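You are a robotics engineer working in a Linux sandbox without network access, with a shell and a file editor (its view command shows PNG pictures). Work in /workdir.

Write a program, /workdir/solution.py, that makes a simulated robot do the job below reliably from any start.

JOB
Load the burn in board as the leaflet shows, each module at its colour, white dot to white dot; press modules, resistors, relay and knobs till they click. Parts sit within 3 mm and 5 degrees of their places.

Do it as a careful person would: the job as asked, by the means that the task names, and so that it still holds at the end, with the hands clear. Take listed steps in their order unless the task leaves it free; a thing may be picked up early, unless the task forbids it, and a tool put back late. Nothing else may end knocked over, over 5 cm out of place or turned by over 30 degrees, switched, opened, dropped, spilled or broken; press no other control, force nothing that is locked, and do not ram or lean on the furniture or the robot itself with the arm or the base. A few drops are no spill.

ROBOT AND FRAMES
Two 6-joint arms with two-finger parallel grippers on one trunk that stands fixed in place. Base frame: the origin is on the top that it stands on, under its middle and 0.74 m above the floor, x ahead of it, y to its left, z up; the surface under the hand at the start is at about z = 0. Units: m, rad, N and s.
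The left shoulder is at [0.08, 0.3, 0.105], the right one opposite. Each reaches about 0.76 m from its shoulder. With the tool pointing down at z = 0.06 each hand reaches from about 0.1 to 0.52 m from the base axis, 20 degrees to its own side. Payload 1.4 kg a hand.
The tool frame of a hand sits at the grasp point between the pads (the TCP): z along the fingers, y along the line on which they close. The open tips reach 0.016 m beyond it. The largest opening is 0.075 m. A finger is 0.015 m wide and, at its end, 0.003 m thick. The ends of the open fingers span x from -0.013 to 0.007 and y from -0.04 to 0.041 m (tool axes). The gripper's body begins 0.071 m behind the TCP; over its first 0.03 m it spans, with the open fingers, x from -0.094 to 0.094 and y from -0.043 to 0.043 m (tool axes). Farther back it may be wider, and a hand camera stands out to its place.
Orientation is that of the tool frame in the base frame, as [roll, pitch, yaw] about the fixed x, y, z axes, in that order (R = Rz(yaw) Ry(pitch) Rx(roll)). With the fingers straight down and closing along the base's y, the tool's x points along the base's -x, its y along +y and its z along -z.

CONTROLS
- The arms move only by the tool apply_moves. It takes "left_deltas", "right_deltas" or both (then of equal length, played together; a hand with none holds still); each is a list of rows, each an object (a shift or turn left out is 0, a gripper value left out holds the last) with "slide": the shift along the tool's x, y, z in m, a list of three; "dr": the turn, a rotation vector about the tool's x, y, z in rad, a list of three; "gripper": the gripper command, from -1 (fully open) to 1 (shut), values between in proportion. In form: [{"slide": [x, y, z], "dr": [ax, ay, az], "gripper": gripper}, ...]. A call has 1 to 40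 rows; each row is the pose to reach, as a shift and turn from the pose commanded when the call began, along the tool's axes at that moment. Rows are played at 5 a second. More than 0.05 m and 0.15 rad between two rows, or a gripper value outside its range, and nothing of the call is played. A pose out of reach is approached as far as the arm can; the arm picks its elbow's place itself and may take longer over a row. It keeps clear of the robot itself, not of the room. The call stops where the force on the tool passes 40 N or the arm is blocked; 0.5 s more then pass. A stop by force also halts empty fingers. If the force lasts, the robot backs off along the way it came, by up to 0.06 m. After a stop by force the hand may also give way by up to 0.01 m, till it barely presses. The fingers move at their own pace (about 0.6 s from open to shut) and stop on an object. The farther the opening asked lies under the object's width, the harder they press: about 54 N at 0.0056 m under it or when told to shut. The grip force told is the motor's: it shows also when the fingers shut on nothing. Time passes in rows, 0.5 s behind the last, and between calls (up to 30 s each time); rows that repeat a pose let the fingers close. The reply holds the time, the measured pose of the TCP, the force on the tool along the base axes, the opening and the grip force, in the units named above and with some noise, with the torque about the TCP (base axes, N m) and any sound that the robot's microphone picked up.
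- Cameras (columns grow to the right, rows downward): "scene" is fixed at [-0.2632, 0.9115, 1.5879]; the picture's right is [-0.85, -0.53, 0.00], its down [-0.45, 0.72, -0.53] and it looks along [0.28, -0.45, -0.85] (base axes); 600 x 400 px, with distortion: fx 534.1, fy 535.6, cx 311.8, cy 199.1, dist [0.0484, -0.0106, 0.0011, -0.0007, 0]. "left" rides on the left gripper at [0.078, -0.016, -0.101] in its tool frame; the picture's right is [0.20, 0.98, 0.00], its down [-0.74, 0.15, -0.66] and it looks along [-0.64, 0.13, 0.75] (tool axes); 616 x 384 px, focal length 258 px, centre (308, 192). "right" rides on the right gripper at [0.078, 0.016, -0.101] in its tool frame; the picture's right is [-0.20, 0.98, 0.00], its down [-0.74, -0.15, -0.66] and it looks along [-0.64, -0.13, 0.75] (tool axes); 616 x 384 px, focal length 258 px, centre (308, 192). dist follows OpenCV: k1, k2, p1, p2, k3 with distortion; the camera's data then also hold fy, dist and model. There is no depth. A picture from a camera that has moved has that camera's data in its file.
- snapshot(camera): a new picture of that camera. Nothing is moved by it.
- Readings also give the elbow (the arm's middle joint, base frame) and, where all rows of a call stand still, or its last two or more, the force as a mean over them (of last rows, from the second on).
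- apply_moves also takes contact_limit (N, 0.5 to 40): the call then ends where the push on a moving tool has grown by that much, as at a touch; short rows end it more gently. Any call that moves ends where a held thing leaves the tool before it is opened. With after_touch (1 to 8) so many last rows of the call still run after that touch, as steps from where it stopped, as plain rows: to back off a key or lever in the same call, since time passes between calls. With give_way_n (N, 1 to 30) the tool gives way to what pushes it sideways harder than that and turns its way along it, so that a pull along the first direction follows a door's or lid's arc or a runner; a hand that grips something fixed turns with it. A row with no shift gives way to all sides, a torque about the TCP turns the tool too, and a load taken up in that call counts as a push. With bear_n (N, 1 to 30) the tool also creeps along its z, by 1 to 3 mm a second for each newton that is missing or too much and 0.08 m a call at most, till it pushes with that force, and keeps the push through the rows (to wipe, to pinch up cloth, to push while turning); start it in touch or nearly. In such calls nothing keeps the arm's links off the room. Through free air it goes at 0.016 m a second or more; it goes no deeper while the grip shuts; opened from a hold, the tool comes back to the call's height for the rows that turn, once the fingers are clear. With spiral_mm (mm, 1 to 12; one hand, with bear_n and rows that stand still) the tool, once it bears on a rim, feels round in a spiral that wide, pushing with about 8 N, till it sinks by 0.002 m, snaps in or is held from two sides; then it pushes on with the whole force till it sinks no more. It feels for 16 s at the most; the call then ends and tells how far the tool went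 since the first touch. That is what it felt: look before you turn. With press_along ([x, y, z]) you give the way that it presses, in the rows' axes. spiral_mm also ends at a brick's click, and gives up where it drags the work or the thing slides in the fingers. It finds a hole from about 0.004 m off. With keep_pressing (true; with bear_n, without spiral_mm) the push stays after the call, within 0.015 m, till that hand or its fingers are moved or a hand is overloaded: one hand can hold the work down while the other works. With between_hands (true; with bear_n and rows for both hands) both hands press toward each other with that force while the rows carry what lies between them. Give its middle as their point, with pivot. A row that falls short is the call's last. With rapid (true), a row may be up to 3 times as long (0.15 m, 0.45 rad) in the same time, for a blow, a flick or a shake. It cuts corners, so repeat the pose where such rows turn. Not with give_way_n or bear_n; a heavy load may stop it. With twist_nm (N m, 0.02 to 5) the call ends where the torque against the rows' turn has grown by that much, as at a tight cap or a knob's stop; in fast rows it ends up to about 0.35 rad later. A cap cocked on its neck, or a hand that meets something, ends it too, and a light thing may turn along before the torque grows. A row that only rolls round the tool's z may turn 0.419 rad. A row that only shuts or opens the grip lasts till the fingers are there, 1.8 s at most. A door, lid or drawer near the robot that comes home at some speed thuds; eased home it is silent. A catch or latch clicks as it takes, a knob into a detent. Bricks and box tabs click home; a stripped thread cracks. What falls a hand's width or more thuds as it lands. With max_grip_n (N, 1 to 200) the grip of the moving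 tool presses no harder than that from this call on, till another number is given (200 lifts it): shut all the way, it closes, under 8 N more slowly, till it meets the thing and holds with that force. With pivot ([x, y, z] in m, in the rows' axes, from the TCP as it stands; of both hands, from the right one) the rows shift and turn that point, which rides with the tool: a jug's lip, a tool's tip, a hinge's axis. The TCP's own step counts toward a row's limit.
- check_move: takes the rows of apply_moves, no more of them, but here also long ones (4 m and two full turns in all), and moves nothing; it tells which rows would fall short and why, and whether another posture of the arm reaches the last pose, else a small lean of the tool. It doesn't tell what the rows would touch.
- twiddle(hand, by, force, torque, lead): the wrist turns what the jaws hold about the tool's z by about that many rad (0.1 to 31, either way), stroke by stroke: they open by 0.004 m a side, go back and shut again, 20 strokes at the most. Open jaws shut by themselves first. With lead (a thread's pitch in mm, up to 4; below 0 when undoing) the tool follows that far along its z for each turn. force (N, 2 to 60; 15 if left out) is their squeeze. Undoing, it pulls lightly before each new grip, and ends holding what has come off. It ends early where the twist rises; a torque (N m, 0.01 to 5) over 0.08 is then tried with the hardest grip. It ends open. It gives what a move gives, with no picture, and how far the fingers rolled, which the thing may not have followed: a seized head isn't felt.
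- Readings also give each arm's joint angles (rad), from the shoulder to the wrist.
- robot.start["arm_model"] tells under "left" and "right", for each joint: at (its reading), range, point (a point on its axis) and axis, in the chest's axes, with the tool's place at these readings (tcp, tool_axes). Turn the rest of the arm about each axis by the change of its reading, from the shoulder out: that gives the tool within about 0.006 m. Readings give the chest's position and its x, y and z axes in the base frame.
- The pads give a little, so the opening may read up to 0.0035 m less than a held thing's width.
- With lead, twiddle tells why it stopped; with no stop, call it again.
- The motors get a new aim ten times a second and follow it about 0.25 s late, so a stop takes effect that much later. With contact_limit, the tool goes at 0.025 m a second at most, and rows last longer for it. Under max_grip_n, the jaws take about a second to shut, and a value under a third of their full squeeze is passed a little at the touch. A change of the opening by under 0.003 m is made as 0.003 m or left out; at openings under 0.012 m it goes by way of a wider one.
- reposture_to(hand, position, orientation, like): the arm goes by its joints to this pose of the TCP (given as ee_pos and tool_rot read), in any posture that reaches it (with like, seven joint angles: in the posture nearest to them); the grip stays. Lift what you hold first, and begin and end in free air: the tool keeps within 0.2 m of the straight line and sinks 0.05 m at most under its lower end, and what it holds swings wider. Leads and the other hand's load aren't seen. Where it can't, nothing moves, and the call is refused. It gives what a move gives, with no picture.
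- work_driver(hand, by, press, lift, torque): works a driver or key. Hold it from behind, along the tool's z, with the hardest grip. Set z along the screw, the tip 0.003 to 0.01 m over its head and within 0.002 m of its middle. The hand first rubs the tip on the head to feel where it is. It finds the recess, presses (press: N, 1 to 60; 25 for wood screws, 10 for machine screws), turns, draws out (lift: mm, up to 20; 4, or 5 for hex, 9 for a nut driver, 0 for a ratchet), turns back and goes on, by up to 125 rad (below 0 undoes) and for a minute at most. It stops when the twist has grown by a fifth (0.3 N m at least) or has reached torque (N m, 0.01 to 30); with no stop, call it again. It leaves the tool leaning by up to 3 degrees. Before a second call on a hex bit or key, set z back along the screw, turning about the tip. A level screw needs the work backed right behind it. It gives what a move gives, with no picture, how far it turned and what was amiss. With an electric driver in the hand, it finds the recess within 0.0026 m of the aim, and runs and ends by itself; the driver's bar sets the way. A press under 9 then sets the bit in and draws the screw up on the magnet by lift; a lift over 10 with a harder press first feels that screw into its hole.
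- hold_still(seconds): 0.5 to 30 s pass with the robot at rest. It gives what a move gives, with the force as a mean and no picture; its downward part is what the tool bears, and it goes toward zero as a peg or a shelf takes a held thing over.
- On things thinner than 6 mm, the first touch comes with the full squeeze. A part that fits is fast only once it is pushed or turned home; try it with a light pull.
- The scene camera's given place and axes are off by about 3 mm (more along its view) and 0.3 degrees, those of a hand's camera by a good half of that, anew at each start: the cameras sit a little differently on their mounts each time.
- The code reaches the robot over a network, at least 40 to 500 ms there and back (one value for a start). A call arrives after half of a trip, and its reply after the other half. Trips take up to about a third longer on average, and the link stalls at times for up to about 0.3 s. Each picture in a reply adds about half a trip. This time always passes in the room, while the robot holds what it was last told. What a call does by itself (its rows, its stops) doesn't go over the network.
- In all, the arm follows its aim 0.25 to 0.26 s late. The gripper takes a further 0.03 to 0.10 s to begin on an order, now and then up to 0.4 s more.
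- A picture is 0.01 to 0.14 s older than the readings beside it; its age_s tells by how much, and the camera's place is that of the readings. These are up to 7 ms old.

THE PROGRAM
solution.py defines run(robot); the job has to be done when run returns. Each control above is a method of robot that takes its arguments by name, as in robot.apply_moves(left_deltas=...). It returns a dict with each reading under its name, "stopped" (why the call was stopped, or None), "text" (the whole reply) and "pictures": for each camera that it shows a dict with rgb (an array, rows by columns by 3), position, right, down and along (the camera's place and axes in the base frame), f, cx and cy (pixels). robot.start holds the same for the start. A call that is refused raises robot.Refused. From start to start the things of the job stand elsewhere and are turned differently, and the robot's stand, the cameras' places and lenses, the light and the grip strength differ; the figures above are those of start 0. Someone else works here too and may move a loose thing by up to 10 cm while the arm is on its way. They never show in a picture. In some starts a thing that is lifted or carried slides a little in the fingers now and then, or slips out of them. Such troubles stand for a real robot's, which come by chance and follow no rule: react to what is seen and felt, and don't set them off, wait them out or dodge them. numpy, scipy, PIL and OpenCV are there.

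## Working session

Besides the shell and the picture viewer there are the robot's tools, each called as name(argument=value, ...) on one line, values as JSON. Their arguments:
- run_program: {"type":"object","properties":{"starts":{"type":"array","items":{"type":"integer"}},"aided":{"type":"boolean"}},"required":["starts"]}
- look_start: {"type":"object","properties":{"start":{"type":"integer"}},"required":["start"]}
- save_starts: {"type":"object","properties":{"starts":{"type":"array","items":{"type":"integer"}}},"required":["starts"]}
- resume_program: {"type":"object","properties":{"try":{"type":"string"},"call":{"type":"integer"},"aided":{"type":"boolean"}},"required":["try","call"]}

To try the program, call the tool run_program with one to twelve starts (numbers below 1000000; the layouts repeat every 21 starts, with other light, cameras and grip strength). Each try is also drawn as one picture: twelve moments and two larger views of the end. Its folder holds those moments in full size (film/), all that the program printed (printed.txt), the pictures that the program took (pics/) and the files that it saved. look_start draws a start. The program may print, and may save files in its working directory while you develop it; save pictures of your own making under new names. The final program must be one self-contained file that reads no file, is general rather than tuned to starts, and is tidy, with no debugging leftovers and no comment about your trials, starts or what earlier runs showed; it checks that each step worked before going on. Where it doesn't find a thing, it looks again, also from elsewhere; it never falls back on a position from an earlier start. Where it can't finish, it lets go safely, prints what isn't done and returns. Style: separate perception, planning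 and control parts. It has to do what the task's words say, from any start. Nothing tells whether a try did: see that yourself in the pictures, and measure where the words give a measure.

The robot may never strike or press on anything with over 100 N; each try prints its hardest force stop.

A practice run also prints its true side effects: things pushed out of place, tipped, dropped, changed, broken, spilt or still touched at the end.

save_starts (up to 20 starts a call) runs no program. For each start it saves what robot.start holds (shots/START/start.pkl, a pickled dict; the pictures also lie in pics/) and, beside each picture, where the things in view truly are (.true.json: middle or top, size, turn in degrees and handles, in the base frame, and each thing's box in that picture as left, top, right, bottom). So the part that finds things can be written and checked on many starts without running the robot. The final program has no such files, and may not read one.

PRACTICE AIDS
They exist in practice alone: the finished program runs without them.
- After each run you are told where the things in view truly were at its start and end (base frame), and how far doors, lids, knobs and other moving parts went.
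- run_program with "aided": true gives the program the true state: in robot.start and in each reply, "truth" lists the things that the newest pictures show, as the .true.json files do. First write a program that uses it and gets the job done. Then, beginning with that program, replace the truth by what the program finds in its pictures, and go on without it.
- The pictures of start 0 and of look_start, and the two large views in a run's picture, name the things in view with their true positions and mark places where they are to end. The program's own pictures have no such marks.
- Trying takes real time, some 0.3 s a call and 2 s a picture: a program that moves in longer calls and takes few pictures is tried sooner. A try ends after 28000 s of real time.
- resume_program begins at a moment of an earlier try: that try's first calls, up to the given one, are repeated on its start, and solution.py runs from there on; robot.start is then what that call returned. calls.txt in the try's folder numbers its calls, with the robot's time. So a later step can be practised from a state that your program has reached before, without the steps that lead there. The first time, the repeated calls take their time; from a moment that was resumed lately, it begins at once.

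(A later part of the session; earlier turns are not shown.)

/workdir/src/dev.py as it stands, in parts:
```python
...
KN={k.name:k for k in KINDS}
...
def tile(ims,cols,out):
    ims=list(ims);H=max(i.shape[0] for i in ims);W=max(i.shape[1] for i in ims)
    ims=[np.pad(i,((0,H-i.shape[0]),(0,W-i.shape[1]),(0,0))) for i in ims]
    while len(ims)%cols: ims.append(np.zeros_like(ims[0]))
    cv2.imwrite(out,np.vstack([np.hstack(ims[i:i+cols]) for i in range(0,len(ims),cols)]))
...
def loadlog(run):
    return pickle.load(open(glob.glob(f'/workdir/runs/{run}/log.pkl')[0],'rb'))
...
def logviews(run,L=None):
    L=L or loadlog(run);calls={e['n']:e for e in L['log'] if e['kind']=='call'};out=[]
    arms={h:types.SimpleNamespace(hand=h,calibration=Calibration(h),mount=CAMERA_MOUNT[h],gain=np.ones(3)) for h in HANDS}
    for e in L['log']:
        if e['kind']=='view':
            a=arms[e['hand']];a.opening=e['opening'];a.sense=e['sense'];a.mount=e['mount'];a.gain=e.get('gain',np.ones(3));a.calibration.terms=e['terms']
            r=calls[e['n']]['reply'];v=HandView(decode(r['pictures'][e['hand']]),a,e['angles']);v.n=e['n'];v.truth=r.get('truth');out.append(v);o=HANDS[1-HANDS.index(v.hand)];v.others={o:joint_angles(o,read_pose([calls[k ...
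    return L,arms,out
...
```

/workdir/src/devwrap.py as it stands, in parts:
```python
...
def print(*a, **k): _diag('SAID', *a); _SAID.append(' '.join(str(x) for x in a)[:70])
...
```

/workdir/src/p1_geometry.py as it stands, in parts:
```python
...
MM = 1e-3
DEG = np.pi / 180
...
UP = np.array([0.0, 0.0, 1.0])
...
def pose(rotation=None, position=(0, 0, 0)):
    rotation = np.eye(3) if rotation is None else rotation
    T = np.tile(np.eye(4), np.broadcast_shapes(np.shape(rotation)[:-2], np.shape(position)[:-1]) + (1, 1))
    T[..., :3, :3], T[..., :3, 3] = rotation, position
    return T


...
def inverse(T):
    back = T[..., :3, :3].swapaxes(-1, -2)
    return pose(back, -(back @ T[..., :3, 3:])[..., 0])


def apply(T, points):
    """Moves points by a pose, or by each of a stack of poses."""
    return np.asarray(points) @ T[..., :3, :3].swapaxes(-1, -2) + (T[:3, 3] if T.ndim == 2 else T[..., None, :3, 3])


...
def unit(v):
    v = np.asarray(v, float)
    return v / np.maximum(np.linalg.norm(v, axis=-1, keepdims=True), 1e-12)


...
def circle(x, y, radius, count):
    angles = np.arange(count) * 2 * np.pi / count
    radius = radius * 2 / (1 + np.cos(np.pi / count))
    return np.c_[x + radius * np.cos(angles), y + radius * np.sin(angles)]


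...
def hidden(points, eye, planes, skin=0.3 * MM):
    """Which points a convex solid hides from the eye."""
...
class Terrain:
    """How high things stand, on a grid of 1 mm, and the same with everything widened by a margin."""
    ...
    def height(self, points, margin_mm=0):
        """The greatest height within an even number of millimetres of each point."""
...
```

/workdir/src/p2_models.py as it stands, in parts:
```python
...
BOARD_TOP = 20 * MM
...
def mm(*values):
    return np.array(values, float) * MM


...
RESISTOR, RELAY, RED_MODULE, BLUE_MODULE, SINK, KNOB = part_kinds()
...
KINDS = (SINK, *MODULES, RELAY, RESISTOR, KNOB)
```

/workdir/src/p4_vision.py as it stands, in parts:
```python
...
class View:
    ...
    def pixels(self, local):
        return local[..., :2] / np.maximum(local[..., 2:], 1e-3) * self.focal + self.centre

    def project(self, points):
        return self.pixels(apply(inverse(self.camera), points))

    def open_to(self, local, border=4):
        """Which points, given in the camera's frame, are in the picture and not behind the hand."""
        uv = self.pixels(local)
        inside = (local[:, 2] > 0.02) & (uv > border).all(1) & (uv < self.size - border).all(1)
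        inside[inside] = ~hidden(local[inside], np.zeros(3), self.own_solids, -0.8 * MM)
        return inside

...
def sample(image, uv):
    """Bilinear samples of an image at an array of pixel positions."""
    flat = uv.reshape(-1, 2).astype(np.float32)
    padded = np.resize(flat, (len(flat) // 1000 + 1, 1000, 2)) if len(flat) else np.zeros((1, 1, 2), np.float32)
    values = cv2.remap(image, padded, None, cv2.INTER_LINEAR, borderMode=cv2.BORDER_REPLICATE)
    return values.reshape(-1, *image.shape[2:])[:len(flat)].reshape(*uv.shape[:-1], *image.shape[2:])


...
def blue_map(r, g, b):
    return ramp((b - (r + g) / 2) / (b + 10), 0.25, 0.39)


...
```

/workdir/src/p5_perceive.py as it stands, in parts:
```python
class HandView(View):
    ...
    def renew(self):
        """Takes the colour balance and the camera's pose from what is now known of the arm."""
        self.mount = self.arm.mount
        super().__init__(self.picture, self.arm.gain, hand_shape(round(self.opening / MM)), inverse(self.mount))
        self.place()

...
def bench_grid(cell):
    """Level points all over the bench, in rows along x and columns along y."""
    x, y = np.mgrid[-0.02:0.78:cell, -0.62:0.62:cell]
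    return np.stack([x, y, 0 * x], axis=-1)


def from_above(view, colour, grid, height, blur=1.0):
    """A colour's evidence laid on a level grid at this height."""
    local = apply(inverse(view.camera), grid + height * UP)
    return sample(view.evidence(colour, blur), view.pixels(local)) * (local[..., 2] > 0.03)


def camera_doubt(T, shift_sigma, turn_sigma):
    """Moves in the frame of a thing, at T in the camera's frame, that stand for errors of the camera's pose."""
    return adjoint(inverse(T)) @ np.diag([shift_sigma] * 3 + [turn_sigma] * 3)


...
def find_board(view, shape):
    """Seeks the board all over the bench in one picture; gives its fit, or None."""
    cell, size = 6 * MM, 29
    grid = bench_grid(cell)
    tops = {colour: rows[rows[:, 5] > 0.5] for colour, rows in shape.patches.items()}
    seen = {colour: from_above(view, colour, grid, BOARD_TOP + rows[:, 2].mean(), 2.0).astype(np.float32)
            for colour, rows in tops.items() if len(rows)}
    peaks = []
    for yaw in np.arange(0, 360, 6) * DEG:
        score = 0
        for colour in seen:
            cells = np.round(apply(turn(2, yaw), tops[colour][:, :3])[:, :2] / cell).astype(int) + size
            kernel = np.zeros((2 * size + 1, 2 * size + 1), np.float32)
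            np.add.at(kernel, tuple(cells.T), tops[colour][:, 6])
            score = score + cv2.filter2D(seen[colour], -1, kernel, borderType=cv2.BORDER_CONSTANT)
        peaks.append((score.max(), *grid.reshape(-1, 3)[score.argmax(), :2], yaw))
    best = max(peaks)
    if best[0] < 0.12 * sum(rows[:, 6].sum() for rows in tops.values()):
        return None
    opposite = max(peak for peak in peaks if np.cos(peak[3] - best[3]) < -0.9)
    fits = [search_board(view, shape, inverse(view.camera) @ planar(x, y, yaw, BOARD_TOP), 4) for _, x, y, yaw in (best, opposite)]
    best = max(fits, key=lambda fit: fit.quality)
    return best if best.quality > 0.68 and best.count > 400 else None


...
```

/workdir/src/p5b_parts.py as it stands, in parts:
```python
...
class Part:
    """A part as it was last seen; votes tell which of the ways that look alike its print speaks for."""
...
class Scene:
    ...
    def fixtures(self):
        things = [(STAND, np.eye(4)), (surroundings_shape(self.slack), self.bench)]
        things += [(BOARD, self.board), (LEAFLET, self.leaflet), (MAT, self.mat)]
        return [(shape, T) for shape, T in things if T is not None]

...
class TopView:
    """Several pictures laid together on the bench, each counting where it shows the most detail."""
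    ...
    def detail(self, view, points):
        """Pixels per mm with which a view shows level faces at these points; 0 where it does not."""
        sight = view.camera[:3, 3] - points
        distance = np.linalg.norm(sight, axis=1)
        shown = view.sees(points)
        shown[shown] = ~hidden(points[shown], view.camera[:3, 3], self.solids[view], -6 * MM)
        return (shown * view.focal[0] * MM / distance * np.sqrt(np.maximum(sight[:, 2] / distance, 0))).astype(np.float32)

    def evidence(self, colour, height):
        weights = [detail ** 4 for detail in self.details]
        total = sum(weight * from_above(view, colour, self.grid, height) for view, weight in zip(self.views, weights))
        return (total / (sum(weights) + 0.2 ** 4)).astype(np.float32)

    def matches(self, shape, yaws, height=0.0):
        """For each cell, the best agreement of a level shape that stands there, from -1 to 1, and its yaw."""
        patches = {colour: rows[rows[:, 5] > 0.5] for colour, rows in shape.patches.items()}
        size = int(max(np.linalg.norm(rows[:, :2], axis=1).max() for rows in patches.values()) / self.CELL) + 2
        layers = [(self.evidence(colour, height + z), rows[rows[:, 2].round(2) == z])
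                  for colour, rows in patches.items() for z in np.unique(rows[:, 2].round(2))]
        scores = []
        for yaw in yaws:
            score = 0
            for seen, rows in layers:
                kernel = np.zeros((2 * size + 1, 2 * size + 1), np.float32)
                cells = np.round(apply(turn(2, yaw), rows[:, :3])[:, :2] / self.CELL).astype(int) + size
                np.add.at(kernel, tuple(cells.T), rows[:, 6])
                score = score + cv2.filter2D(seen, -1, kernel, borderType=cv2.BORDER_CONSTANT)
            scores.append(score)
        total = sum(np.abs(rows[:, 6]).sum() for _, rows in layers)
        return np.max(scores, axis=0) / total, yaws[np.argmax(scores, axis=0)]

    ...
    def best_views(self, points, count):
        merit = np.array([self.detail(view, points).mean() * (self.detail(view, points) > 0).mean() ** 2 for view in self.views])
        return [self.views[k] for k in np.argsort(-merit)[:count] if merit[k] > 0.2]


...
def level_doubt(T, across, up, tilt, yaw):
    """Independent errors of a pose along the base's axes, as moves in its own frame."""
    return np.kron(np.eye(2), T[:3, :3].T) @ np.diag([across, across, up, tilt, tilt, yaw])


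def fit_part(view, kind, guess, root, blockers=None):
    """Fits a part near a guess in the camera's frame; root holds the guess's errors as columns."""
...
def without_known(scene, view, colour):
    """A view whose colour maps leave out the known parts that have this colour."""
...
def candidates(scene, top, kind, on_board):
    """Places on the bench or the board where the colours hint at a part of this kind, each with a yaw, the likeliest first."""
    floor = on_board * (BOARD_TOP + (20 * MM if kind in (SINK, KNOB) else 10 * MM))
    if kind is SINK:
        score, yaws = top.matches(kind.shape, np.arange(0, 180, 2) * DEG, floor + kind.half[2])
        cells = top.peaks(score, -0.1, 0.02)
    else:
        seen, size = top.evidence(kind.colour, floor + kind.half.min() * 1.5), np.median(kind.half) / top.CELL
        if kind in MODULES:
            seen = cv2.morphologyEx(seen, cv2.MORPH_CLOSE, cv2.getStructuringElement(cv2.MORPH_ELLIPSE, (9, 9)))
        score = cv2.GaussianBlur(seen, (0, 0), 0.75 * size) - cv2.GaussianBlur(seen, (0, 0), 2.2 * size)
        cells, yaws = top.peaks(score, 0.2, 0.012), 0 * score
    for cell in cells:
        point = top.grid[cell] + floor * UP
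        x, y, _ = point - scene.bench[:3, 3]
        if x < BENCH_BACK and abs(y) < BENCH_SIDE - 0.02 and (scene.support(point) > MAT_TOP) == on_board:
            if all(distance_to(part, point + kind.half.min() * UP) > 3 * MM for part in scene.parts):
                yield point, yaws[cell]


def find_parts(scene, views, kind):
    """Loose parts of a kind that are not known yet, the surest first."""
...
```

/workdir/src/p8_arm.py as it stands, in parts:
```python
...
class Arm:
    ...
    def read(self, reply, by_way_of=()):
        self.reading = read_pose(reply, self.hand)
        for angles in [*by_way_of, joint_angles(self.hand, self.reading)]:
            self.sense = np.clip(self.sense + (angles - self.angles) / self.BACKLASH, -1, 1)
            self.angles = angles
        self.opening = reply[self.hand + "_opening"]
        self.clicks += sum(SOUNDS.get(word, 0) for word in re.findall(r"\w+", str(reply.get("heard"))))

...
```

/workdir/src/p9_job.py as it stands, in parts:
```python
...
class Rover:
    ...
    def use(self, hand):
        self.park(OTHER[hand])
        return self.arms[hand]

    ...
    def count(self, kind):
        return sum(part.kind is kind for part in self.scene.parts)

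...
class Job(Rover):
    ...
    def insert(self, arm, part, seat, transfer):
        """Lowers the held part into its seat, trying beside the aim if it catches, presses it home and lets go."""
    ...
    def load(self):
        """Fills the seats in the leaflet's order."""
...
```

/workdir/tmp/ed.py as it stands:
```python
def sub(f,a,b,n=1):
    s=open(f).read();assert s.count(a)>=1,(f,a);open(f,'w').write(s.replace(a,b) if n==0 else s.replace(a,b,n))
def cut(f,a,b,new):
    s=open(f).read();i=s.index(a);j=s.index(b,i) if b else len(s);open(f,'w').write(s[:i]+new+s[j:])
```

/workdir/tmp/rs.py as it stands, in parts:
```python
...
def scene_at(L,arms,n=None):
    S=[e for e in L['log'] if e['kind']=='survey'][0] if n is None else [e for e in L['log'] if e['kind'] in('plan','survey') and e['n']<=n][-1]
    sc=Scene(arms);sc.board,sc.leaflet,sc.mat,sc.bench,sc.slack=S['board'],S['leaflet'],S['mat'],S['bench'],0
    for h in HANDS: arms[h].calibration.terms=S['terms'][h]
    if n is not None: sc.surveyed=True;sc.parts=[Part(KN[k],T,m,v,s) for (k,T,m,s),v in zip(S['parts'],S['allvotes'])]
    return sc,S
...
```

```bash
cd /workdir; cat tmp/rs.py; cat tmp/ev.py; cat tmp/sf.py; cat src/dev.py | head -70
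```

```text
"rerun the survey's collect offline: rs.py RUN..."
import sys;sys.path.insert(0,'/workdir/src')
from dev import *
def scene_at(L,arms,n=None):
    S=[e for e in L['log'] if e['kind']=='survey'][0] if n is None else [e for e in L['log'] if e['kind'] in('plan','survey') and e['n']<=n][-1]
    sc=Scene(arms);sc.board,sc.leaflet,sc.mat,sc.bench,sc.slack=S['board'],S['leaflet'],S['mat'],S['bench'],0
    for h in HANDS: arms[h].calibration.terms=S['terms'][h]
    if n is not None: sc.surveyed=True;sc.parts=[Part(KN[k],T,m,v,s) for (k,T,m,s),v in zip(S['parts'],S['allvotes'])]
    return sc,S
if __name__=='__main__':
  for run in sys.argv[1:]:
    L,arms,vs=logviews(run);sc,S=scene_at(L,arms);vs=[v for v in vs if v.n<=min(S['n'],50)]
    for v in vs: v.renew()
    for kind in KINDS:
        top=TopView(sc,[without_known(sc,v,kind.colour) for v in vs])
        if kind is BLUE_MODULE: print([p[:2].round(3) for p,_ in candidates(sc,top,kind,False)])
        ps=find_parts(sc,vs,kind);print(kind.name,[(*p.pose[:2,3].round(3).tolist(),round(p.merit,2)) for p in ps]);sc.parts+=[p for p in ps[:kind.count] if p.merit>.8]
import sys;sys.path.insert(0,'/workdir/src');sys.path.insert(0,'/workdir/tmp')
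from rs import *
run=sys.argv[1];L,arms,vs=logviews(run);sc,S=scene_at(L,arms);vs=[v for v in vs if v.n<=50]
for v in vs: v.renew()
top=TopView(sc,vs);e=top.evidence(sys.argv[2],.012)[::-1,::-1];a=cv2.cvtColor(cv2.resize(((e+1)*127).astype(np.uint8),None,fx=1.5,fy=1.5),cv2.COLOR_GRAY2BGR)
P=np.array([[float(sys.argv[3]),float(sys.argv[4]),.01]]);ims=[a]
print([round(float(top.detail(v,P)[0]),2) for v in vs],[arms[h].gain for h in HANDS])
v=top.best_views(P,1)[0];ims.append(cv2.rotate(np.clip(v.rgb[...,::-1],0,255).astype(np.uint8),cv2.ROTATE_180))
ims.append(cv2.rotate(cv2.cvtColor(((v.evidence(sys.argv[2])+1)*127).astype(np.uint8),cv2.COLOR_GRAY2BGR),cv2.ROTATE_180))
tile(ims,2,'/workdir/tmp/a.png')
"sf.py run filter-expression [scale] [half-size] : draws logged fits"
import sys;sys.path.insert(0,'/workdir/src')
from dev import *
run=sys.argv[1];L,arms,vs=logviews(run);V={v.n:v for v in vs};ims=[]
sc=float(sys.argv[3]) if len(sys.argv)>3 else 2;h=int(sys.argv[4]) if len(sys.argv)>4 else 75
for e in L['log']:
    if e['kind']=='fit' and eval(sys.argv[2],dict(e,m=e['quality']+e['match'])):
        v=V[e['n']];shape=KN[e['what']].shape if e['what'] else BOARD;u=v.pixels(e['pose'][:3,3])
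        ims.append(label(draw(v,[(shape,e['pose'])],sc,(*u,h,h) if h else None,1.4),'%d %s %.2f %.2f %d'%(e['n'],e['f'][-5:],e['quality'],e['match'],e['count'])))
print(len(ims));N=int(sys.argv[5]) if len(sys.argv)>5 else 8;ims=ims[::max(1,len(ims)//N)];tile(ims[:N],max(1,int(1250/ims[0].shape[1])),'/workdir/tmp/a.png')
import sys,pickle,cv2,numpy as np,time,glob
sys.path.insert(0,'/workdir/src')
import explib as X
np.set_printoptions(precision=4,suppress=True,linewidth=200)
for _f in sorted(glob.glob('/workdir/src/p[0-9]*.py')): exec(compile(open(_f).read(),_f,'exec'))
KN={k.name:k for k in KINDS}
rot_z=lambda a:turn(2,a)
def snaps(run): return [e for e in pickle.load(open(f'/workdir/runs/{run}/log.pkl','rb')) if e['kind']=='snap']
def draw(view,items,sc=2,crop=None,gamma=1):
    im=view.picture['rgb'][...,::-1]
    im=(255*(np.clip(im,0,255)/255.)**(1/gamma)).astype(np.uint8)
    im=cv2.resize(im,None,fx=sc,fy=sc,interpolation=cv2.INTER_CUBIC)
    for it in items:
        shape,T=it[:2];col=it[2] if len(it)>2 else (0,255,255)
        e=visible_edges(view,shape,T,it[3] if len(it)>3 else None)
        for u in view.pixels(apply(T,e[:,:3])):
            cv2.circle(im,tuple(int(x) for x in ((u+.5)*sc-.5)*16),8 if sc<4 else 14,col,-1,cv2.LINE_AA,4)
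    if crop is not None:
        x,y,w,h=[int(v*sc) for v in crop];P=int(300*sc);im=np.pad(im,((P,P),(P,P),(0,0)))[max(0,P+y-h):P+y+h,max(0,P+x-w):P+x+w]
    return cv2.rotate(im,cv2.ROTATE_180)
def tile(ims,cols,out):
    ims=list(ims);H=max(i.shape[0] for i in ims);W=max(i.shape[1] for i in ims)
    ims=[np.pad(i,((0,H-i.shape[0]),(0,W-i.shape[1]),(0,0))) for i in ims]
    while len(ims)%cols: ims.append(np.zeros_like(ims[0]))
    cv2.imwrite(out,np.vstack([np.hstack(ims[i:i+cols]) for i in range(0,len(ims),cols)]))
def label(im,t):
    im=np.ascontiguousarray(im);cv2.putText(im,t,(3,14),0,.45,(0,0,0),3);cv2.putText(im,t,(3,14),0,.45,(255,255,255),1);return im
def tune(build,P,obs,names=None,reaches=(3,3,2,2,1.5,1.5,1.5),damp=.05,verbose=True):
    """obs: list of dict(v=view,T=pose,prior=info,anchor=pose or None,arg=extra for build,blockers)"""
    P=dict(P);names=names or list(P)
    for reach in reaches:
        H=np.eye(len(names))*damp;g=np.zeros(len(names));res={};qs=[];cache={}
        for o in obs:
            arg=o.get('arg',())
            if arg not in cache:
                B=build(P,*arg);base=B.edges[:,:3].copy()
                dP=np.stack([(build({**P,n:P[n]+.01},*arg).edges[:,:3]-base)/.01 for n in names],-1)
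                B.edges[:,16]=B.edges[:,16]+np.arange(len(base))*100;cache[arg]=B,dP
            B,dP=cache[arg];v=o['v'];anchor=o.setdefault('anchor',o['T'])
            f=fit_edges(v,B,o['T'],o['prior'],o.get('blockers'),reaches=(reach,reach),anchor=anchor);o['T']=T=f.pose;qs.append(f.quality);o['q']=f.quality
            e=visible_edges(v,B,T,o.get('blockers'));idx=(e[:,16]//100).astype(int);tag=(e[:,16]%100).astype(int)
            if len(e)<12: continue
            found,n,st=measure_edges(v,e,T,reach)
            miss=((found-v.pixels(apply(T,e[:,:3])))*n).sum(1)
            w=ramp(st,3,14)/(1+(miss/(.35*reach))**2)**2/(.8*reach)**2
            J=edge_jacobian(v,e[:,:3],n,T);Jp=np.einsum('ni,nik->nk',J[:,:3],dP[idx])
            A=np.linalg.inv(J.T@(J*w[:,None])+o['prior']);C=Jp.T@(J*w[:,None])
            H+=Jp.T@(Jp*w[:,None])-C@A@C.T;g+=Jp.T@(w*miss)-C@A@(J.T@(w*miss)-o['prior']@to_vector(inverse(anchor)@T))
            for t in set(tag): res.setdefault(t,[]).append(np.c_[miss,st][tag==t])
        for n,x in zip(names,np.linalg.solve(H,g)): P[n]+=x*1.2
    if verbose:
        print('quality',np.round(qs,2));print({n:round(float(x),2) for n,x in P.items()})
        for t,r in sorted(res.items()):
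            r=np.vstack(r);print(t,len(r),'med %.2f medabs %.2f strength %.0f'%(np.median(r[:,0]),np.median(abs(r[:,0])),np.median(r[:,1])),end='; ')
        print()
    return P
import os,types
def loadlog(run):
    return pickle.load(open(glob.glob(f'/workdir/runs/{run}/log.pkl')[0],'rb'))
def decode(p): return dict(p,rgb=cv2.imdecode(p['rgb'],1))
def logviews(run,L=None):
    L=L or loadlog(run);calls={e['n']:e for e in L['log'] if e['kind']=='call'};out=[]
    arms={h:types.SimpleNamespace(hand=h,calibration=Calibration(h),mount=CAMERA_MOUNT[h],gain=np.ones(3)) for h in HANDS}
    for e in L['log']:
        if e['kind']=='view':
            a=arms[e['hand']];a.opening=e['opening'];a.sense=e['sense'];a.mount=e['mount'];a.gain=e.get('gain',np.ones(3));a.calibration.terms=e['terms']
            r=calls[e['n']]['reply'];v=HandView(decode(r['pictures'][e['hand']]),a,e['angles']);v.n=e['n'];v.truth=r.get('truth');out.append(v);o=HANDS[1-HANDS.index(v.hand)];v.others={o:joint_angles(o,read_pose([calls[k]['reply'] for k in sorted(calls) if k<=e['n'] and o+'_ee_pos' in calls[k]['reply']][-1],o))}
    return L,arms,out
def alltruth(L):
    T={}
```

```bash
cd /workdir; cat > tmp/bl.py <<'E'
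import sys;sys.path.insert(0,'/workdir/src');sys.path.insert(0,'/workdir/tmp')
from rs import *
import matplotlib;matplotlib.use('Agg');import matplotlib.pyplot as plt
E
python -c "import matplotlib" 2>&1; ls runs | tr '\n' ' '; du -sh runs; df -h /workdir | tail -1
```

```text
Traceback (most recent call last):
  File "<string>", line 1, in <module>
    import matplotlib
ModuleNotFoundError: No module named 'matplotlib'
002_start1 003_start0 004_start0 004_start9 005_start9 006_start0 007_start0 007_start3 007_start9 008_start0 008_start5 009_start22 009_start23 009_start24 009_start25 009_start27 009_start29 009_start30 009_start31 010_start28 010_start32 010_start33 010_start34 010_start35 010_start37 010_start38 010_start39 010_start40 011_start0 012_start0 013_start0 013_start24 013_start5 014_start0 014_start1 014_start2 014_start3 015_start4 015_start6 2.3G	runs
/dev/vda        252G  3.8G   78G   5% /
```

```bash
cd /workdir; cat > tmp/bl.py <<'E'
import sys;sys.path.insert(0,'/workdir/src');sys.path.insert(0,'/workdir/tmp')
from rs import *
out=[]
for run in sorted(os.listdir('/workdir/runs')):
    if run<'009' or run[:3] in('011','012'): continue
    try: L=loadlog(run)
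    except Exception as e: print(run,e);continue
    S=[e for e in L['log'] if e['kind']=='survey']
    if not S: continue
    S=S[0];L['log']=[e for e in L['log'] if e.get('n',0)<=min(S['n'],60) or e is S]
    L,arms,vs=logviews(run,L);sc,S=scene_at(L,arms)
    for v in vs: v.renew()
    pickle.dump(L,open(f'/workdir/tmp/sv_{run}.pkl','wb'))
    top=TopView(sc,vs);B=[]
    for k,T,m,s in S['parts']:
        if k!='blue module': continue
        rows=BLUE_MODULE.shape.patches['blue']
        for v in top.best_views(T[:3,3]+mm((0,0,20),(15,0,5),(-15,0,5)),2):
            f=fit_part(v,BLUE_MODULE,inverse(v.camera)@T,level_doubt(T,3*MM,MM,.01,.05))
            if f.quality<.5: continue
            loc=apply(f.pose,rows[:,:3]);face=-((rows[:,3:6]@f.pose[:3,:3].T)*unit(loc)).sum(1)
            ok=(face>.3)&v.open_to(loc)&~hidden(rows[:,:3],inverse(f.pose)[:3,3],BLUE_MODULE.shape.planes)
            if ok.sum()>5: B.append(np.median(sample(v.rgb,v.pixels(loc[ok])),0))
    P=bench_grid(.012).reshape(-1,3);x,y,_=(P-sc.bench[:3,3]).T;P=P[(x<.33)&(abs(y)<.48)]
    ter=Terrain(sc.fixtures()+[(KN[k].shape,T) for k,T,m,s in S['parts']]);P=P[ter.height(P,30)==0]
    C=np.vstack([sample(v.rgb,v.project(P[top.detail(v,P)>.4])) for v in vs])
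    out.append((run,np.array(B),C))
pickle.dump(out,open('/workdir/tmp/bl.pkl','wb'))
E
time python tmp/bl.py; python - <<'E'
import pickle,numpy as np,cv2
out=pickle.load(open('/workdir/tmp/bl.pkl','rb'))
im=np.full((560,1100,3),255,np.uint8)
for run,B,C in out:
    for X,col,r in((C[::3],(120,120,120),0),(B,(0,0,255),2)):
        for R,G,b in X.reshape(-1,3):
            cv2.circle(im,(int(b*2),int(500-(b-(R+G)/2)*3)),r,col,-1)
            cv2.circle(im,(550+int(b*2),int(500-(b-G)*3)),r,col,-1)
for b in range(0,256,2):
    for k in(.25,.32,.39): cv2.circle(im,(b*2,int(500-k*(b+10)*3)),0,(255,0,0),-1)
for t in range(0,160,20): cv2.putText(im,str(t),(0,500-t*3),0,.4,0)
for t in range(0,256,50): cv2.putText(im,str(t),(t*2,550),0,.4,0)
cv2.imwrite('/workdir/tmp/a.png',im)
E
```

```text
real	0m6.442s
user	0m5.847s
sys	0m0.732s
```

View /workdir/tmp/a.png

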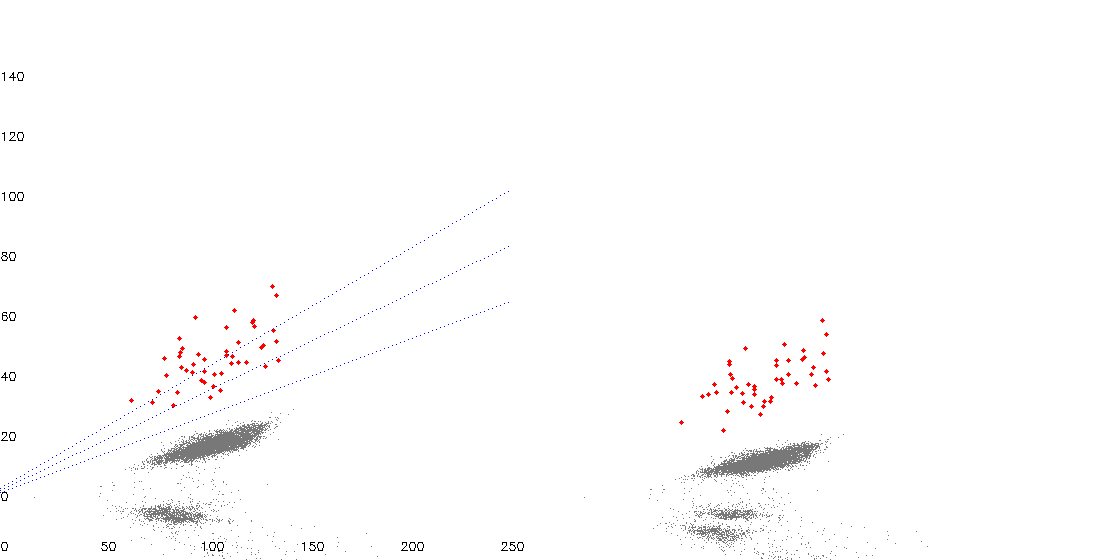

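```bash
cd /workdir; cat tmp/ed.py; cp -r src src_bak3; PYTHONPATH=tmp python - <<'E'
from ed import *
sub('src/p4_vision.py','(b + 10), 0.25, 0.39)','(b + 10), 0.21, 0.32)')
sub('src/p5_perceive.py','''def from_above(view, colour, grid, height, blur=1.0):
    """A colour's evidence laid on a level grid at this height."""
    local = apply(inverse(view.camera), grid + height * UP)
    return sample(view.evidence(colour, blur), view.pixels(local)) * (local[..., 2] > 0.03)
''','''def from_above(view, image, grid, height):
    """One of a view's maps laid on a level grid at this height."""
    local = apply(inverse(view.camera), grid + height * UP)
    return sample(image, view.pixels(local)) * (local[..., 2] > 0.03)
''')
sub('src/p5_perceive.py','from_above(view, colour, grid, BOARD_TOP + rows[:, 2].mean(), 2.0)','from_above(view, view.evidence(colour, 2.0), grid, BOARD_TOP + rows[:, 2].mean())')
sub('src/p5_perceive.py','''    def evidence(self, colour, height):
        weights = [detail ** 4 for detail in self.details]
        total = sum(weight * from_above(view, colour, self.grid, height) for view, weight in zip(self.views, weights))
        return (total / (sum(weights) + 0.2 ** 4)).astype(np.float32)
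''','''    def evidence(self, colour, height, unseen=0.0):
        """A colour's evidence at this height; unseen stands where no picture shows anything."""
        total, weight = unseen * 0.2 ** 4, 0.2 ** 4
        for view, detail in zip(self.views, self.details):
            seen = from_above(view, np.dstack([view.evidence(colour), view.free]).transpose(0, 1, 2), self.grid, height)
            total, weight = total + detail ** 4 * seen[..., 0], weight + detail ** 4 * seen[..., 1]
        return (total / weight).astype(np.float32)
''')
sub('src/p5_perceive.py','''    return sample(image, view.pixels(local)) * (local[..., 2] > 0.03)
''','''    return (sample(image, view.pixels(local)).T * (local[..., 2] > 0.03).T).T
''')
sub('src/p5_perceive.py','.transpose(0, 1, 2)','')
sub('src/p5b_parts.py','floor + kind.half.min() * 1.5), np.median','floor + kind.half.min() * 1.5, -1.0), np.median')
E
time python tmp/rs.py 015_start6 015_start4 014_start0 014_start1 014_start2 014_start3 | cut -c1-260
```

```text
def sub(f,a,b,n=1):
    s=open(f).read();assert s.count(a)>=1,(f,a);open(f,'w').write(s.replace(a,b) if n==0 else s.replace(a,b,n))
def cut(f,a,b,new):
    s=open(f).read();i=s.index(a);j=s.index(b,i) if b else len(s);open(f,'w').write(s[:i]+new+s[j:])Traceback (most recent call last):
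  File "<stdin>", line 13, in <module>
  File "/workdir/tmp/ed.py", line 2, in sub
    s=open(f).read();assert s.count(a)>=1,(f,a);open(f,'w').write(s.replace(a,b) if n==0 else s.replace(a,b,n))
                            ^^^^^^^^^^^^^
AssertionError: ('src/p5_perceive.py', '    def evidence(self, colour, height):\n        weights = [detail ** 4 for detail in self.details]\n        total = sum(weight * from_above(view, colour, self.grid, height) for view, weight in zip(self.views, weights))\n        return (total / (sum(weights) + 0.2 ** 4)).astype(np.float32)\n')
Traceback (most recent call last):
  File "/workdir/tmp/rs.py", line 17, in <module>
    ps=find_parts(sc,vs,kind);print(kind.name,[(*p.pose[:2,3].round(3).tolist(),round(p.merit,2)) for p in ps]);sc.parts+=[p for p in ps[:kind.count] if p.merit>.8]
  File "/workdir/src/p5b_parts.py", line 280, in find_parts
    places = list(itertools.islice(candidates(scene, top, kind, False), 4 if scene.surveyed else kind.count + 6))
  File "/workdir/src/p5b_parts.py", line 261, in candidates
    score, yaws = top.matches(kind.shape, np.arange(0, 180, 2) * DEG, floor + kind.half[2])
                  ~~~~~~~~~~~^^^^^^^^^^^^^^^^^^^^^^^^^^^^^^^^^^^^^^^^^^^^^^^^^^^^^^^^^^^^^^
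  File "/workdir/src/p5b_parts.py", line 121, in matches
    layers = [(self.evidence(colour, height + z), rows[rows[:, 2].round(2) == z])
               ~~~~~~~~~~~~~^^^^^^^^^^^^^^^^^^^^
  File "/workdir/src/p5b_parts.py", line 114, in evidence
    total = sum(weight * from_above(view, colour, self.grid, height) for view, weight in zip(self.views, weights))
  File "/workdir/src/p5b_parts.py", line 114, in <genexpr>
    total = sum(weight * from_above(view, colour, self.grid, height) for view, weight in zip(self.views, weights))
                         ~~~~~~~~~~^^^^^^^^^^^^^^^^^^^^^^^^^^^^^^^^^
  File "/workdir/src/p5_perceive.py", line 56, in from_above
    return sample(image, view.pixels(local)) * (local[..., 2] > 0.03)
           ~~~~~~^^^^^^^^^^^^^^^^^^^^^^^^^^^
  File "/workdir/src/p4_vision.py", line 63, in sample
    values = cv2.remap(image, padded, None, cv2.INTER_LINEAR, borderMode=cv2.BORDER_REPLICATE)
cv2.error: OpenCV(4.12.0) :-1: error: (-5:Bad argument) in function 'remap'
> Overload resolution failed:
>  - src is not a numpy array, neither a scalar
>  - Expected Ptr<cv::UMat> for argument 'src'


real	0m5.856s
user	0m4.479s
sys	0m1.554s
```

```bash
cd /workdir; cat >> tmp/ed.py <<'E'

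import glob
def rep(a,b):
    fs=[f for f in sorted(glob.glob('/workdir/src/p[0-9]*.py')) if a in open(f).read()];assert len(fs)==1 and open(fs[0]).read().count(a)==1,(fs,a);sub(fs[0],a,b)
def span(a,b,new):
    fs=[f for f in sorted(glob.glob('/workdir/src/p[0-9]*.py')) if a in open(f).read()];assert len(fs)==1,(fs,a);cut(fs[0],a,b,new)
E
PYTHONPATH=tmp python - <<'E'
from ed import *
span('    def evidence(self, colour, height):','    def matches(','''    def evidence(self, colour, height, unseen=0.0):
        """A colour's evidence at this height; unseen stands where no picture shows anything."""
        total, weight = unseen * 0.2 ** 4, 0.2 ** 4
        for view, detail in zip(self.views, self.details):
            seen, free = from_above(view, (view.evidence(colour), view.free), self.grid, height) * detail ** 4
            total, weight = total + seen, weight + free
        return (total / weight).astype(np.float32)

''')
span('def from_above(','def camera_doubt','''def from_above(view, maps, grid, height):
    """Some of a view's maps, laid on a level grid at this height."""
    local = apply(inverse(view.camera), grid + height * UP)
    uv = view.pixels(local)
    return np.array([sample(image, uv) for image in maps]) * (local[..., 2] > 0.03)


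''')
rep('from_above(view, view.evidence(colour, 2.0), grid, BOARD_TOP + rows[:, 2].mean()).astype(np.float32)','from_above(view, [view.evidence(colour, 2.0)], grid, BOARD_TOP + rows[:, 2].mean())[0]')
rep('floor + kind.half.min() * 1.5), np.median','floor + kind.half.min() * 1.5, -1.0), np.median')
E
time python tmp/rs.py 015_start6 015_start4 014_start0 014_start1 014_start2 014_start3 | sed 's/array//g' | cut -c1-220
```

```text
heat sink [(0.114, -0.167, 1.93)]
red module [(0.354, 0.162, 1.68), (0.41, 0.347, 1.65), (0.267, 0.205, 1.62), (0.416, 0.161, 1.6)]
[([0.472, 0.16 ]), ([0.253, 0.124]), ([0.412, 0.256]), ([0.139, 0.043])]
blue module [(0.253, 0.126, 1.6), (0.479, 0.16, 1.47), (0.14, 0.052, 1.47), (0.42, 0.255, 1.43)]
relay [(0.461, -0.285, 1.77)]
resistor [(0.211, 0.061, 1.84), (0.562, 0.301, 1.52), (0.483, 0.067, 1.41)]
knob [(0.375, -0.198, 1.56), (0.3, -0.376, 1.54), (0.326, -0.233, 1.52), (0.48, -0.207, 1.4)]
heat sink [(0.337, -0.278, 1.88), (0.369, -0.341, 1.81)]
red module [(0.407, 0.114, 1.69), (0.348, 0.17, 1.61), (0.35, 0.073, 1.57), (0.526, 0.304, 1.34)]
[([0.28 , 0.112]), ([0.265, 0.172]), ([0.502, 0.115]), ([0.379, 0.238])]
blue module [(0.265, 0.176, 1.77), (0.284, 0.113, 1.68), (0.38, 0.229, 1.52), (0.493, 0.108, 1.47)]
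relay [(0.315, -0.435, 1.66)]
resistor [(0.588, 0.281, 1.85), (0.173, 0.077, 1.77), (0.504, 0.038, 1.47)]
knob [(0.13, -0.332, 1.57), (0.155, -0.295, 1.56), (0.314, -0.512, 1.51), (0.607, -0.401, 1.5)]
heat sink [(0.255, -0.354, 1.91), (0.425, -0.35, 1.8)]
red module [(0.42, 0.254, 1.86), (0.311, 0.289, 1.64), (0.484, 0.31, 1.61), (0.358, 0.314, 1.57)]
[([0.19 , 0.148]), ([0.493, 0.22 ]), ([0.217, 0.382]), ([0.412, 0.313])]
blue module [(0.223, 0.381, 1.66), (0.188, 0.148, 1.64), (0.5, 0.231, 1.54), (0.421, 0.311, 1.4)]
relay [(0.485, -0.008, 1.73)]
resistor [(0.226, 0.454, 1.83), (0.574, 0.398, 1.8), (0.393, 0.214, 1.59)]
knob [(0.312, -0.226, 1.75), (0.333, -0.132, 1.74), (0.298, -0.109, 1.72), (0.406, -0.146, 1.51)]
heat sink [(0.337, -0.465, 1.84), (-0.032, 0.297, 1.63)]
red module [(0.456, 0.186, 1.62), (0.364, 0.18, 1.62), (0.352, 0.247, 1.56), (0.493, 0.236, 1.49)]
[([0.487, 0.1  ]), ([0.427, 0.298]), ([0.292, 0.253]), ([0.217, 0.163])]
blue module [(0.225, 0.165, 1.56), (0.498, 0.1, 1.51), (0.296, 0.262, 1.38), (0.438, 0.304, 1.37)]
relay [(0.173, -0.192, 1.89)]
resistor [(0.183, 0.023, 1.91), (0.226, 0.096, 1.86), (0.5, 0.363, 1.83), (0.259, -0.275, 1.55), (0.559, 0.241, 1.46), (0.454, -0.303, 1.16)]
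knob [(0.466, -0.212, 1.69), (0.439, -0.345, 1.68), (0.585, -0.31, 1.66), (0.49, -0.101, 1.58)]
heat sink [(0.236, -0.203, 1.89), (0.275, -0.316, 1.83)]
red module [(0.421, 0.163, 1.68), (0.511, 0.244, 1.65), (0.337, 0.231, 1.6), (0.334, 0.137, 1.4)]
[([0.457, 0.091]), ([0.223, 0.238]), ([0.235, 0.172]), ([0.388, 0.223])]
blue module [(0.462, 0.095, 1.76), (0.233, 0.172, 1.65), (0.227, 0.236, 1.64), (0.392, 0.224, 1.47)]
relay [(0.27, -0.376, 1.88)]
resistor [(0.448, 0.227, 1.89), (0.459, 0.363, 1.53)]
knob [(0.534, -0.315, 1.64), (0.445, -0.265, 1.56), (0.32, -0.44, 1.56), (0.48, -0.182, 1.55)]
heat sink []
red module [(0.363, 0.378, 1.61), (0.348, 0.272, 1.6), (0.541, 0.401, 1.5), (0.408, 0.272, 1.49)]
[([0.418, 0.463]), ([0.484, 0.271]), ([0.277, 0.268]), ([0.289, 0.343])]
blue module [(0.418, 0.465, 1.69), (0.285, 0.271, 1.55), (0.294, 0.345, 1.45), (0.491, 0.277, 1.36)]
relay [(0.253, -0.29, 1.89)]
resistor [(0.17, 0.379, 1.92), (0.445, 0.342, 1.66), (0.493, 0.192, 1.53), (0.2, -0.095, 1.52), (0.4, -0.101, 1.49)]
knob [(0.505, -0.044, 1.74), (0.184, 0.089, 1.66), (0.221, -0.198, 1.61), (0.361, -0.249, 1.55)]
real	1m30.562s
user	1m27.635s
sys	0m2.516s
```

```bash
cd /workdir; cat > tmp/rs2.py <<'E'
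"rerun the survey's collect offline, compare with the logged result"
import sys;sys.path.insert(0,'/workdir/src');sys.path.insert(0,'/workdir/tmp')
from rs import *
for run in sys.argv[1:]:
    f=f'/workdir/tmp/sv_{run}.pkl'
    L,arms,vs=logviews(run,pickle.load(open(f,'rb')) if os.path.exists(f) else None);sc,S=scene_at(L,arms);vs=[v for v in vs if v.n<=min(S['n'],50)]
    for v in vs: v.renew()
    print(run,'survey n',S['n'],len(vs),'views',len(S['parts']),'parts')
    for kind in KINDS:
        top=TopView(sc,[without_known(sc,v,kind.colour) for v in vs]);C=[p for p,_ in candidates(sc,top,kind,False)]
        ps=find_parts(sc,vs,kind);sc.parts+=[p for p in ps[:kind.count] if p.merit>.8]
        old=[T[:3,3] for k,T,m,s in S['parts'] if k==kind.name]
        near=lambda p,Q:[i for i,q in enumerate(Q) if np.linalg.norm((p-q)[:2])<.025]
        miss=[(o[:2].round(3).tolist(),near(o,C)) for o in old if not near(o,[p.pose[:3,3] for p in ps[:kind.count]])]
        extra=[(*p.pose[:2,3].round(3).tolist(),round(p.merit,2)) for p in ps if not near(p.pose[:3,3],old)]
        if miss or extra: print('  ',kind.name,len(C),'cands; missed',miss,'extra',extra)
E
(python tmp/rs2.py 015_start6 015_start4 014_start0 > tmp/o1 & python tmp/rs2.py 014_start1 014_start2 014_start3 > tmp/o2; wait); cat tmp/o1 tmp/o2
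```

```text
015_start6 survey n 100 22 views 18 parts
   heat sink 57 cands; missed [([0.561, -0.443], [10])] extra []
   blue module 4 cands; missed [] extra [(0.14, 0.052, 1.47)]
   resistor 45 cands; missed [([0.14, 0.055], []), ([0.544, 0.362], [11])] extra [(0.483, 0.067, 1.41)]
015_start4 survey n 50 22 views 19 parts
   resistor 48 cands; missed [([0.285, 0.34], [12])] extra []
014_start0 survey n 49 22 views 19 parts
   resistor 50 cands; missed [([0.375, 0.415], [10])] extra []
014_start1 survey n 51 22 views 19 parts
   heat sink 70 cands; missed [([0.361, -0.289], [8])] extra [(-0.032, 0.297, 1.63)]
   resistor 46 cands; missed [([0.56, 0.241], [1])] extra [(0.259, -0.275, 1.55), (0.454, -0.303, 1.16)]
014_start2 survey n 49 22 views 19 parts
   resistor 53 cands; missed [([0.267, 0.371], [11]), ([0.391, 0.366], [10])] extra []
014_start3 survey n 49 22 views 19 parts
   heat sink 59 cands; missed [([0.301, -0.099], [9]), ([0.546, -0.251], [15])] extra []
   resistor 43 cands; missed [([0.487, 0.497], [2])] extra [(0.2, -0.095, 1.52), (0.4, -0.101, 1.49)]
```

```bash
cd /workdir; cat > tmp/cv.py <<'E'
import sys;sys.path.insert(0,'/workdir/src');sys.path.insert(0,'/workdir/tmp')
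from rs import *
ims=[]
for run in sys.argv[2:]:
    L,arms,vs=logviews(run,pickle.load(open(f'/workdir/tmp/sv_{run}.pkl','rb')));sc,S=scene_at(L,arms);vs=[v for v in vs if v.n<=min(S['n'],50)]
    for v in vs: v.renew()
    kind=KN[sys.argv[1]];sc.parts=[Part(KN[k],T,m) for k,T,m,s in S['parts'] if KINDS.index(KN[k])<KINDS.index(kind)]
    top=TopView(sc,[without_known(sc,v,kind.colour) for v in vs]);e=top.evidence(kind.colour,.012,-1.)
    a=cv2.cvtColor(cv2.resize(((e[::-1,::-1]+1)*127).astype(np.uint8),None,fx=1.5,fy=1.5),cv2.COLOR_GRAY2BGR)
    for i,(p,_) in enumerate(list(candidates(sc,top,kind,False))[:16]): cv2.putText(a,str(i),(int((.62-p[1])*500),int((.78-p[0])*500)),0,.4,(0,0,255))
    ims.append(a)
tile(ims,2,'/workdir/tmp/a.png')
E
python tmp/cv.py resistor 014_start2 015_start6
```

```text
(no output)
```

View /workdir/tmp/a.png

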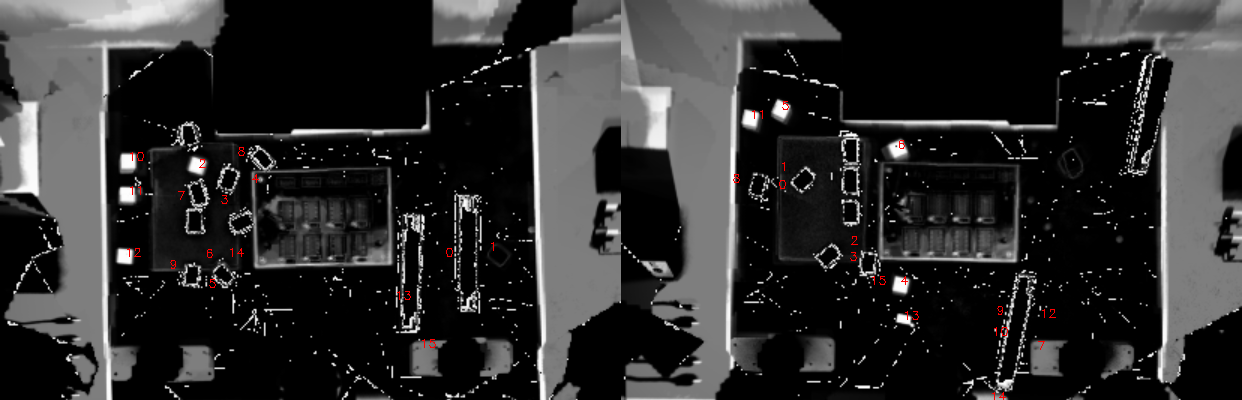

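```bash
cd /workdir; PYTHONPATH=tmp python - <<'E'
from ed import *
rep('''            seen, free = from_above(view, (view.evidence(colour), view.free), self.grid, height) * detail ** 4
''','''            maps = view.evidence(colour), cv2.GaussianBlur(view.free, (0, 0), 1.0)
            seen, free = from_above(view, maps, self.grid, height) * detail ** 4
''')
E
python tmp/cv.py resistor 014_start1 015_start6; (python tmp/rs2.py 015_start6 015_start4 014_start0 > tmp/o1 & python tmp/rs2.py 014_start1 014_start2 014_start3 > tmp/o2; wait); cat tmp/o1 tmp/o2
```

```text
015_start6 survey n 100 22 views 18 parts
   heat sink 43 cands; missed [([0.561, -0.443], [9])] extra []
   blue module 4 cands; missed [] extra [(0.14, 0.052, 1.47)]
   resistor 32 cands; missed [([0.14, 0.055], [])] extra [(0.483, 0.067, 1.41), (0.46, -0.421, 1.38)]
015_start4 survey n 50 22 views 19 parts
014_start0 survey n 49 22 views 19 parts
014_start1 survey n 51 22 views 19 parts
014_start2 survey n 49 22 views 19 parts
014_start3 survey n 49 22 views 19 parts
```

View /workdir/tmp/a.png

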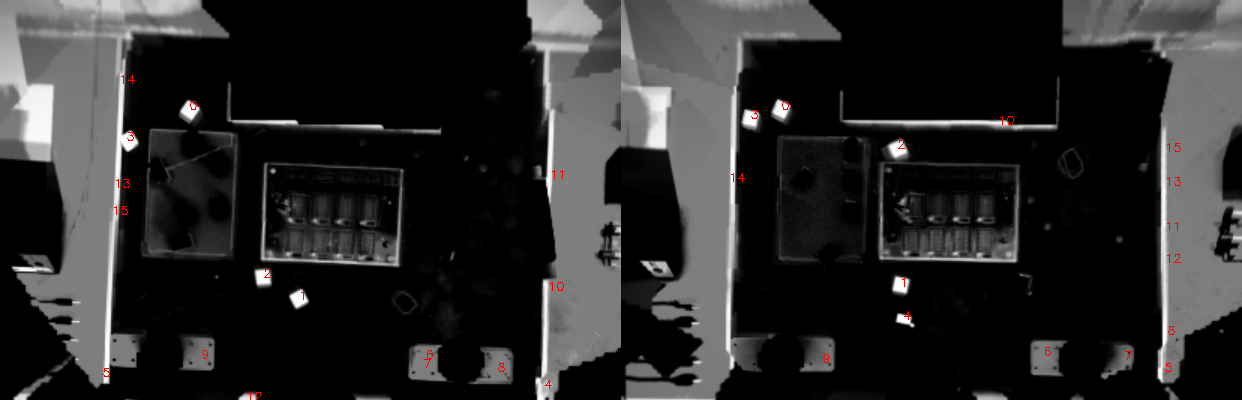

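```bash
cd /workdir; cat > tmp/q.py <<'E'
import sys;sys.path.insert(0,'/workdir/src');sys.path.insert(0,'/workdir/tmp')
from rs import *
for run in ['015_start6','014_start3']:
    L,arms,vs=logviews(run,pickle.load(open(f'/workdir/tmp/sv_{run}.pkl','rb')));sc,S=scene_at(L,arms);vs=[v for v in vs if v.n<=min(S['n'],50)]
    for v in vs: v.renew()
    top=TopView(sc,vs);score,_=top.matches(SINK.shape,np.arange(0,180,2)*DEG,SINK.half[2])
    print(sc.bench[:2,3],[(*p[:2].round(2).tolist(),round(y/DEG),round(float(score[int(round((p[0]+.02)/.003)),int(round((p[1]+.62)/.003))]),2)) for p,y in list(candidates(sc,top,SINK,False))[:11]])
E
python tmp/q.py; python tmp/cv.py "heat sink" 015_start6 014_start3
```

```text
[ 0.3509 -0.0354] [(0.12, -0.17, 168, 0.84), (0.06, -0.15, 168, 0.41), (0.31, -0.48, 0, 0.32), (0.36, -0.48, 0, 0.31), (0.39, 0.41, 0, 0.3), (0.44, 0.41, 0, 0.29), (0.53, 0.41, 178, 0.26), (0.16, 0.41, 0, 0.22), (0.22, 0.41, 0, 0.22), (0.56, -0.44, 168, 0.2), (0.61, 0.44, 52, 0.19)]
[0.3491 0.0746] [(0.3, -0.1, 178, 0.66), (0.6, 0.52, 2, 0.34), (0.68, 0.52, 0, 0.34), (0.39, 0.52, 0, 0.34), (0.62, 0.52, 0, 0.34), (0.42, 0.52, 0, 0.33), (0.55, -0.25, 28, 0.33), (0.14, 0.52, 0, 0.33), (0.35, 0.52, 0, 0.33), (0.19, 0.52, 0, 0.32), (0.22, 0.52, 0, 0.32)]
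```

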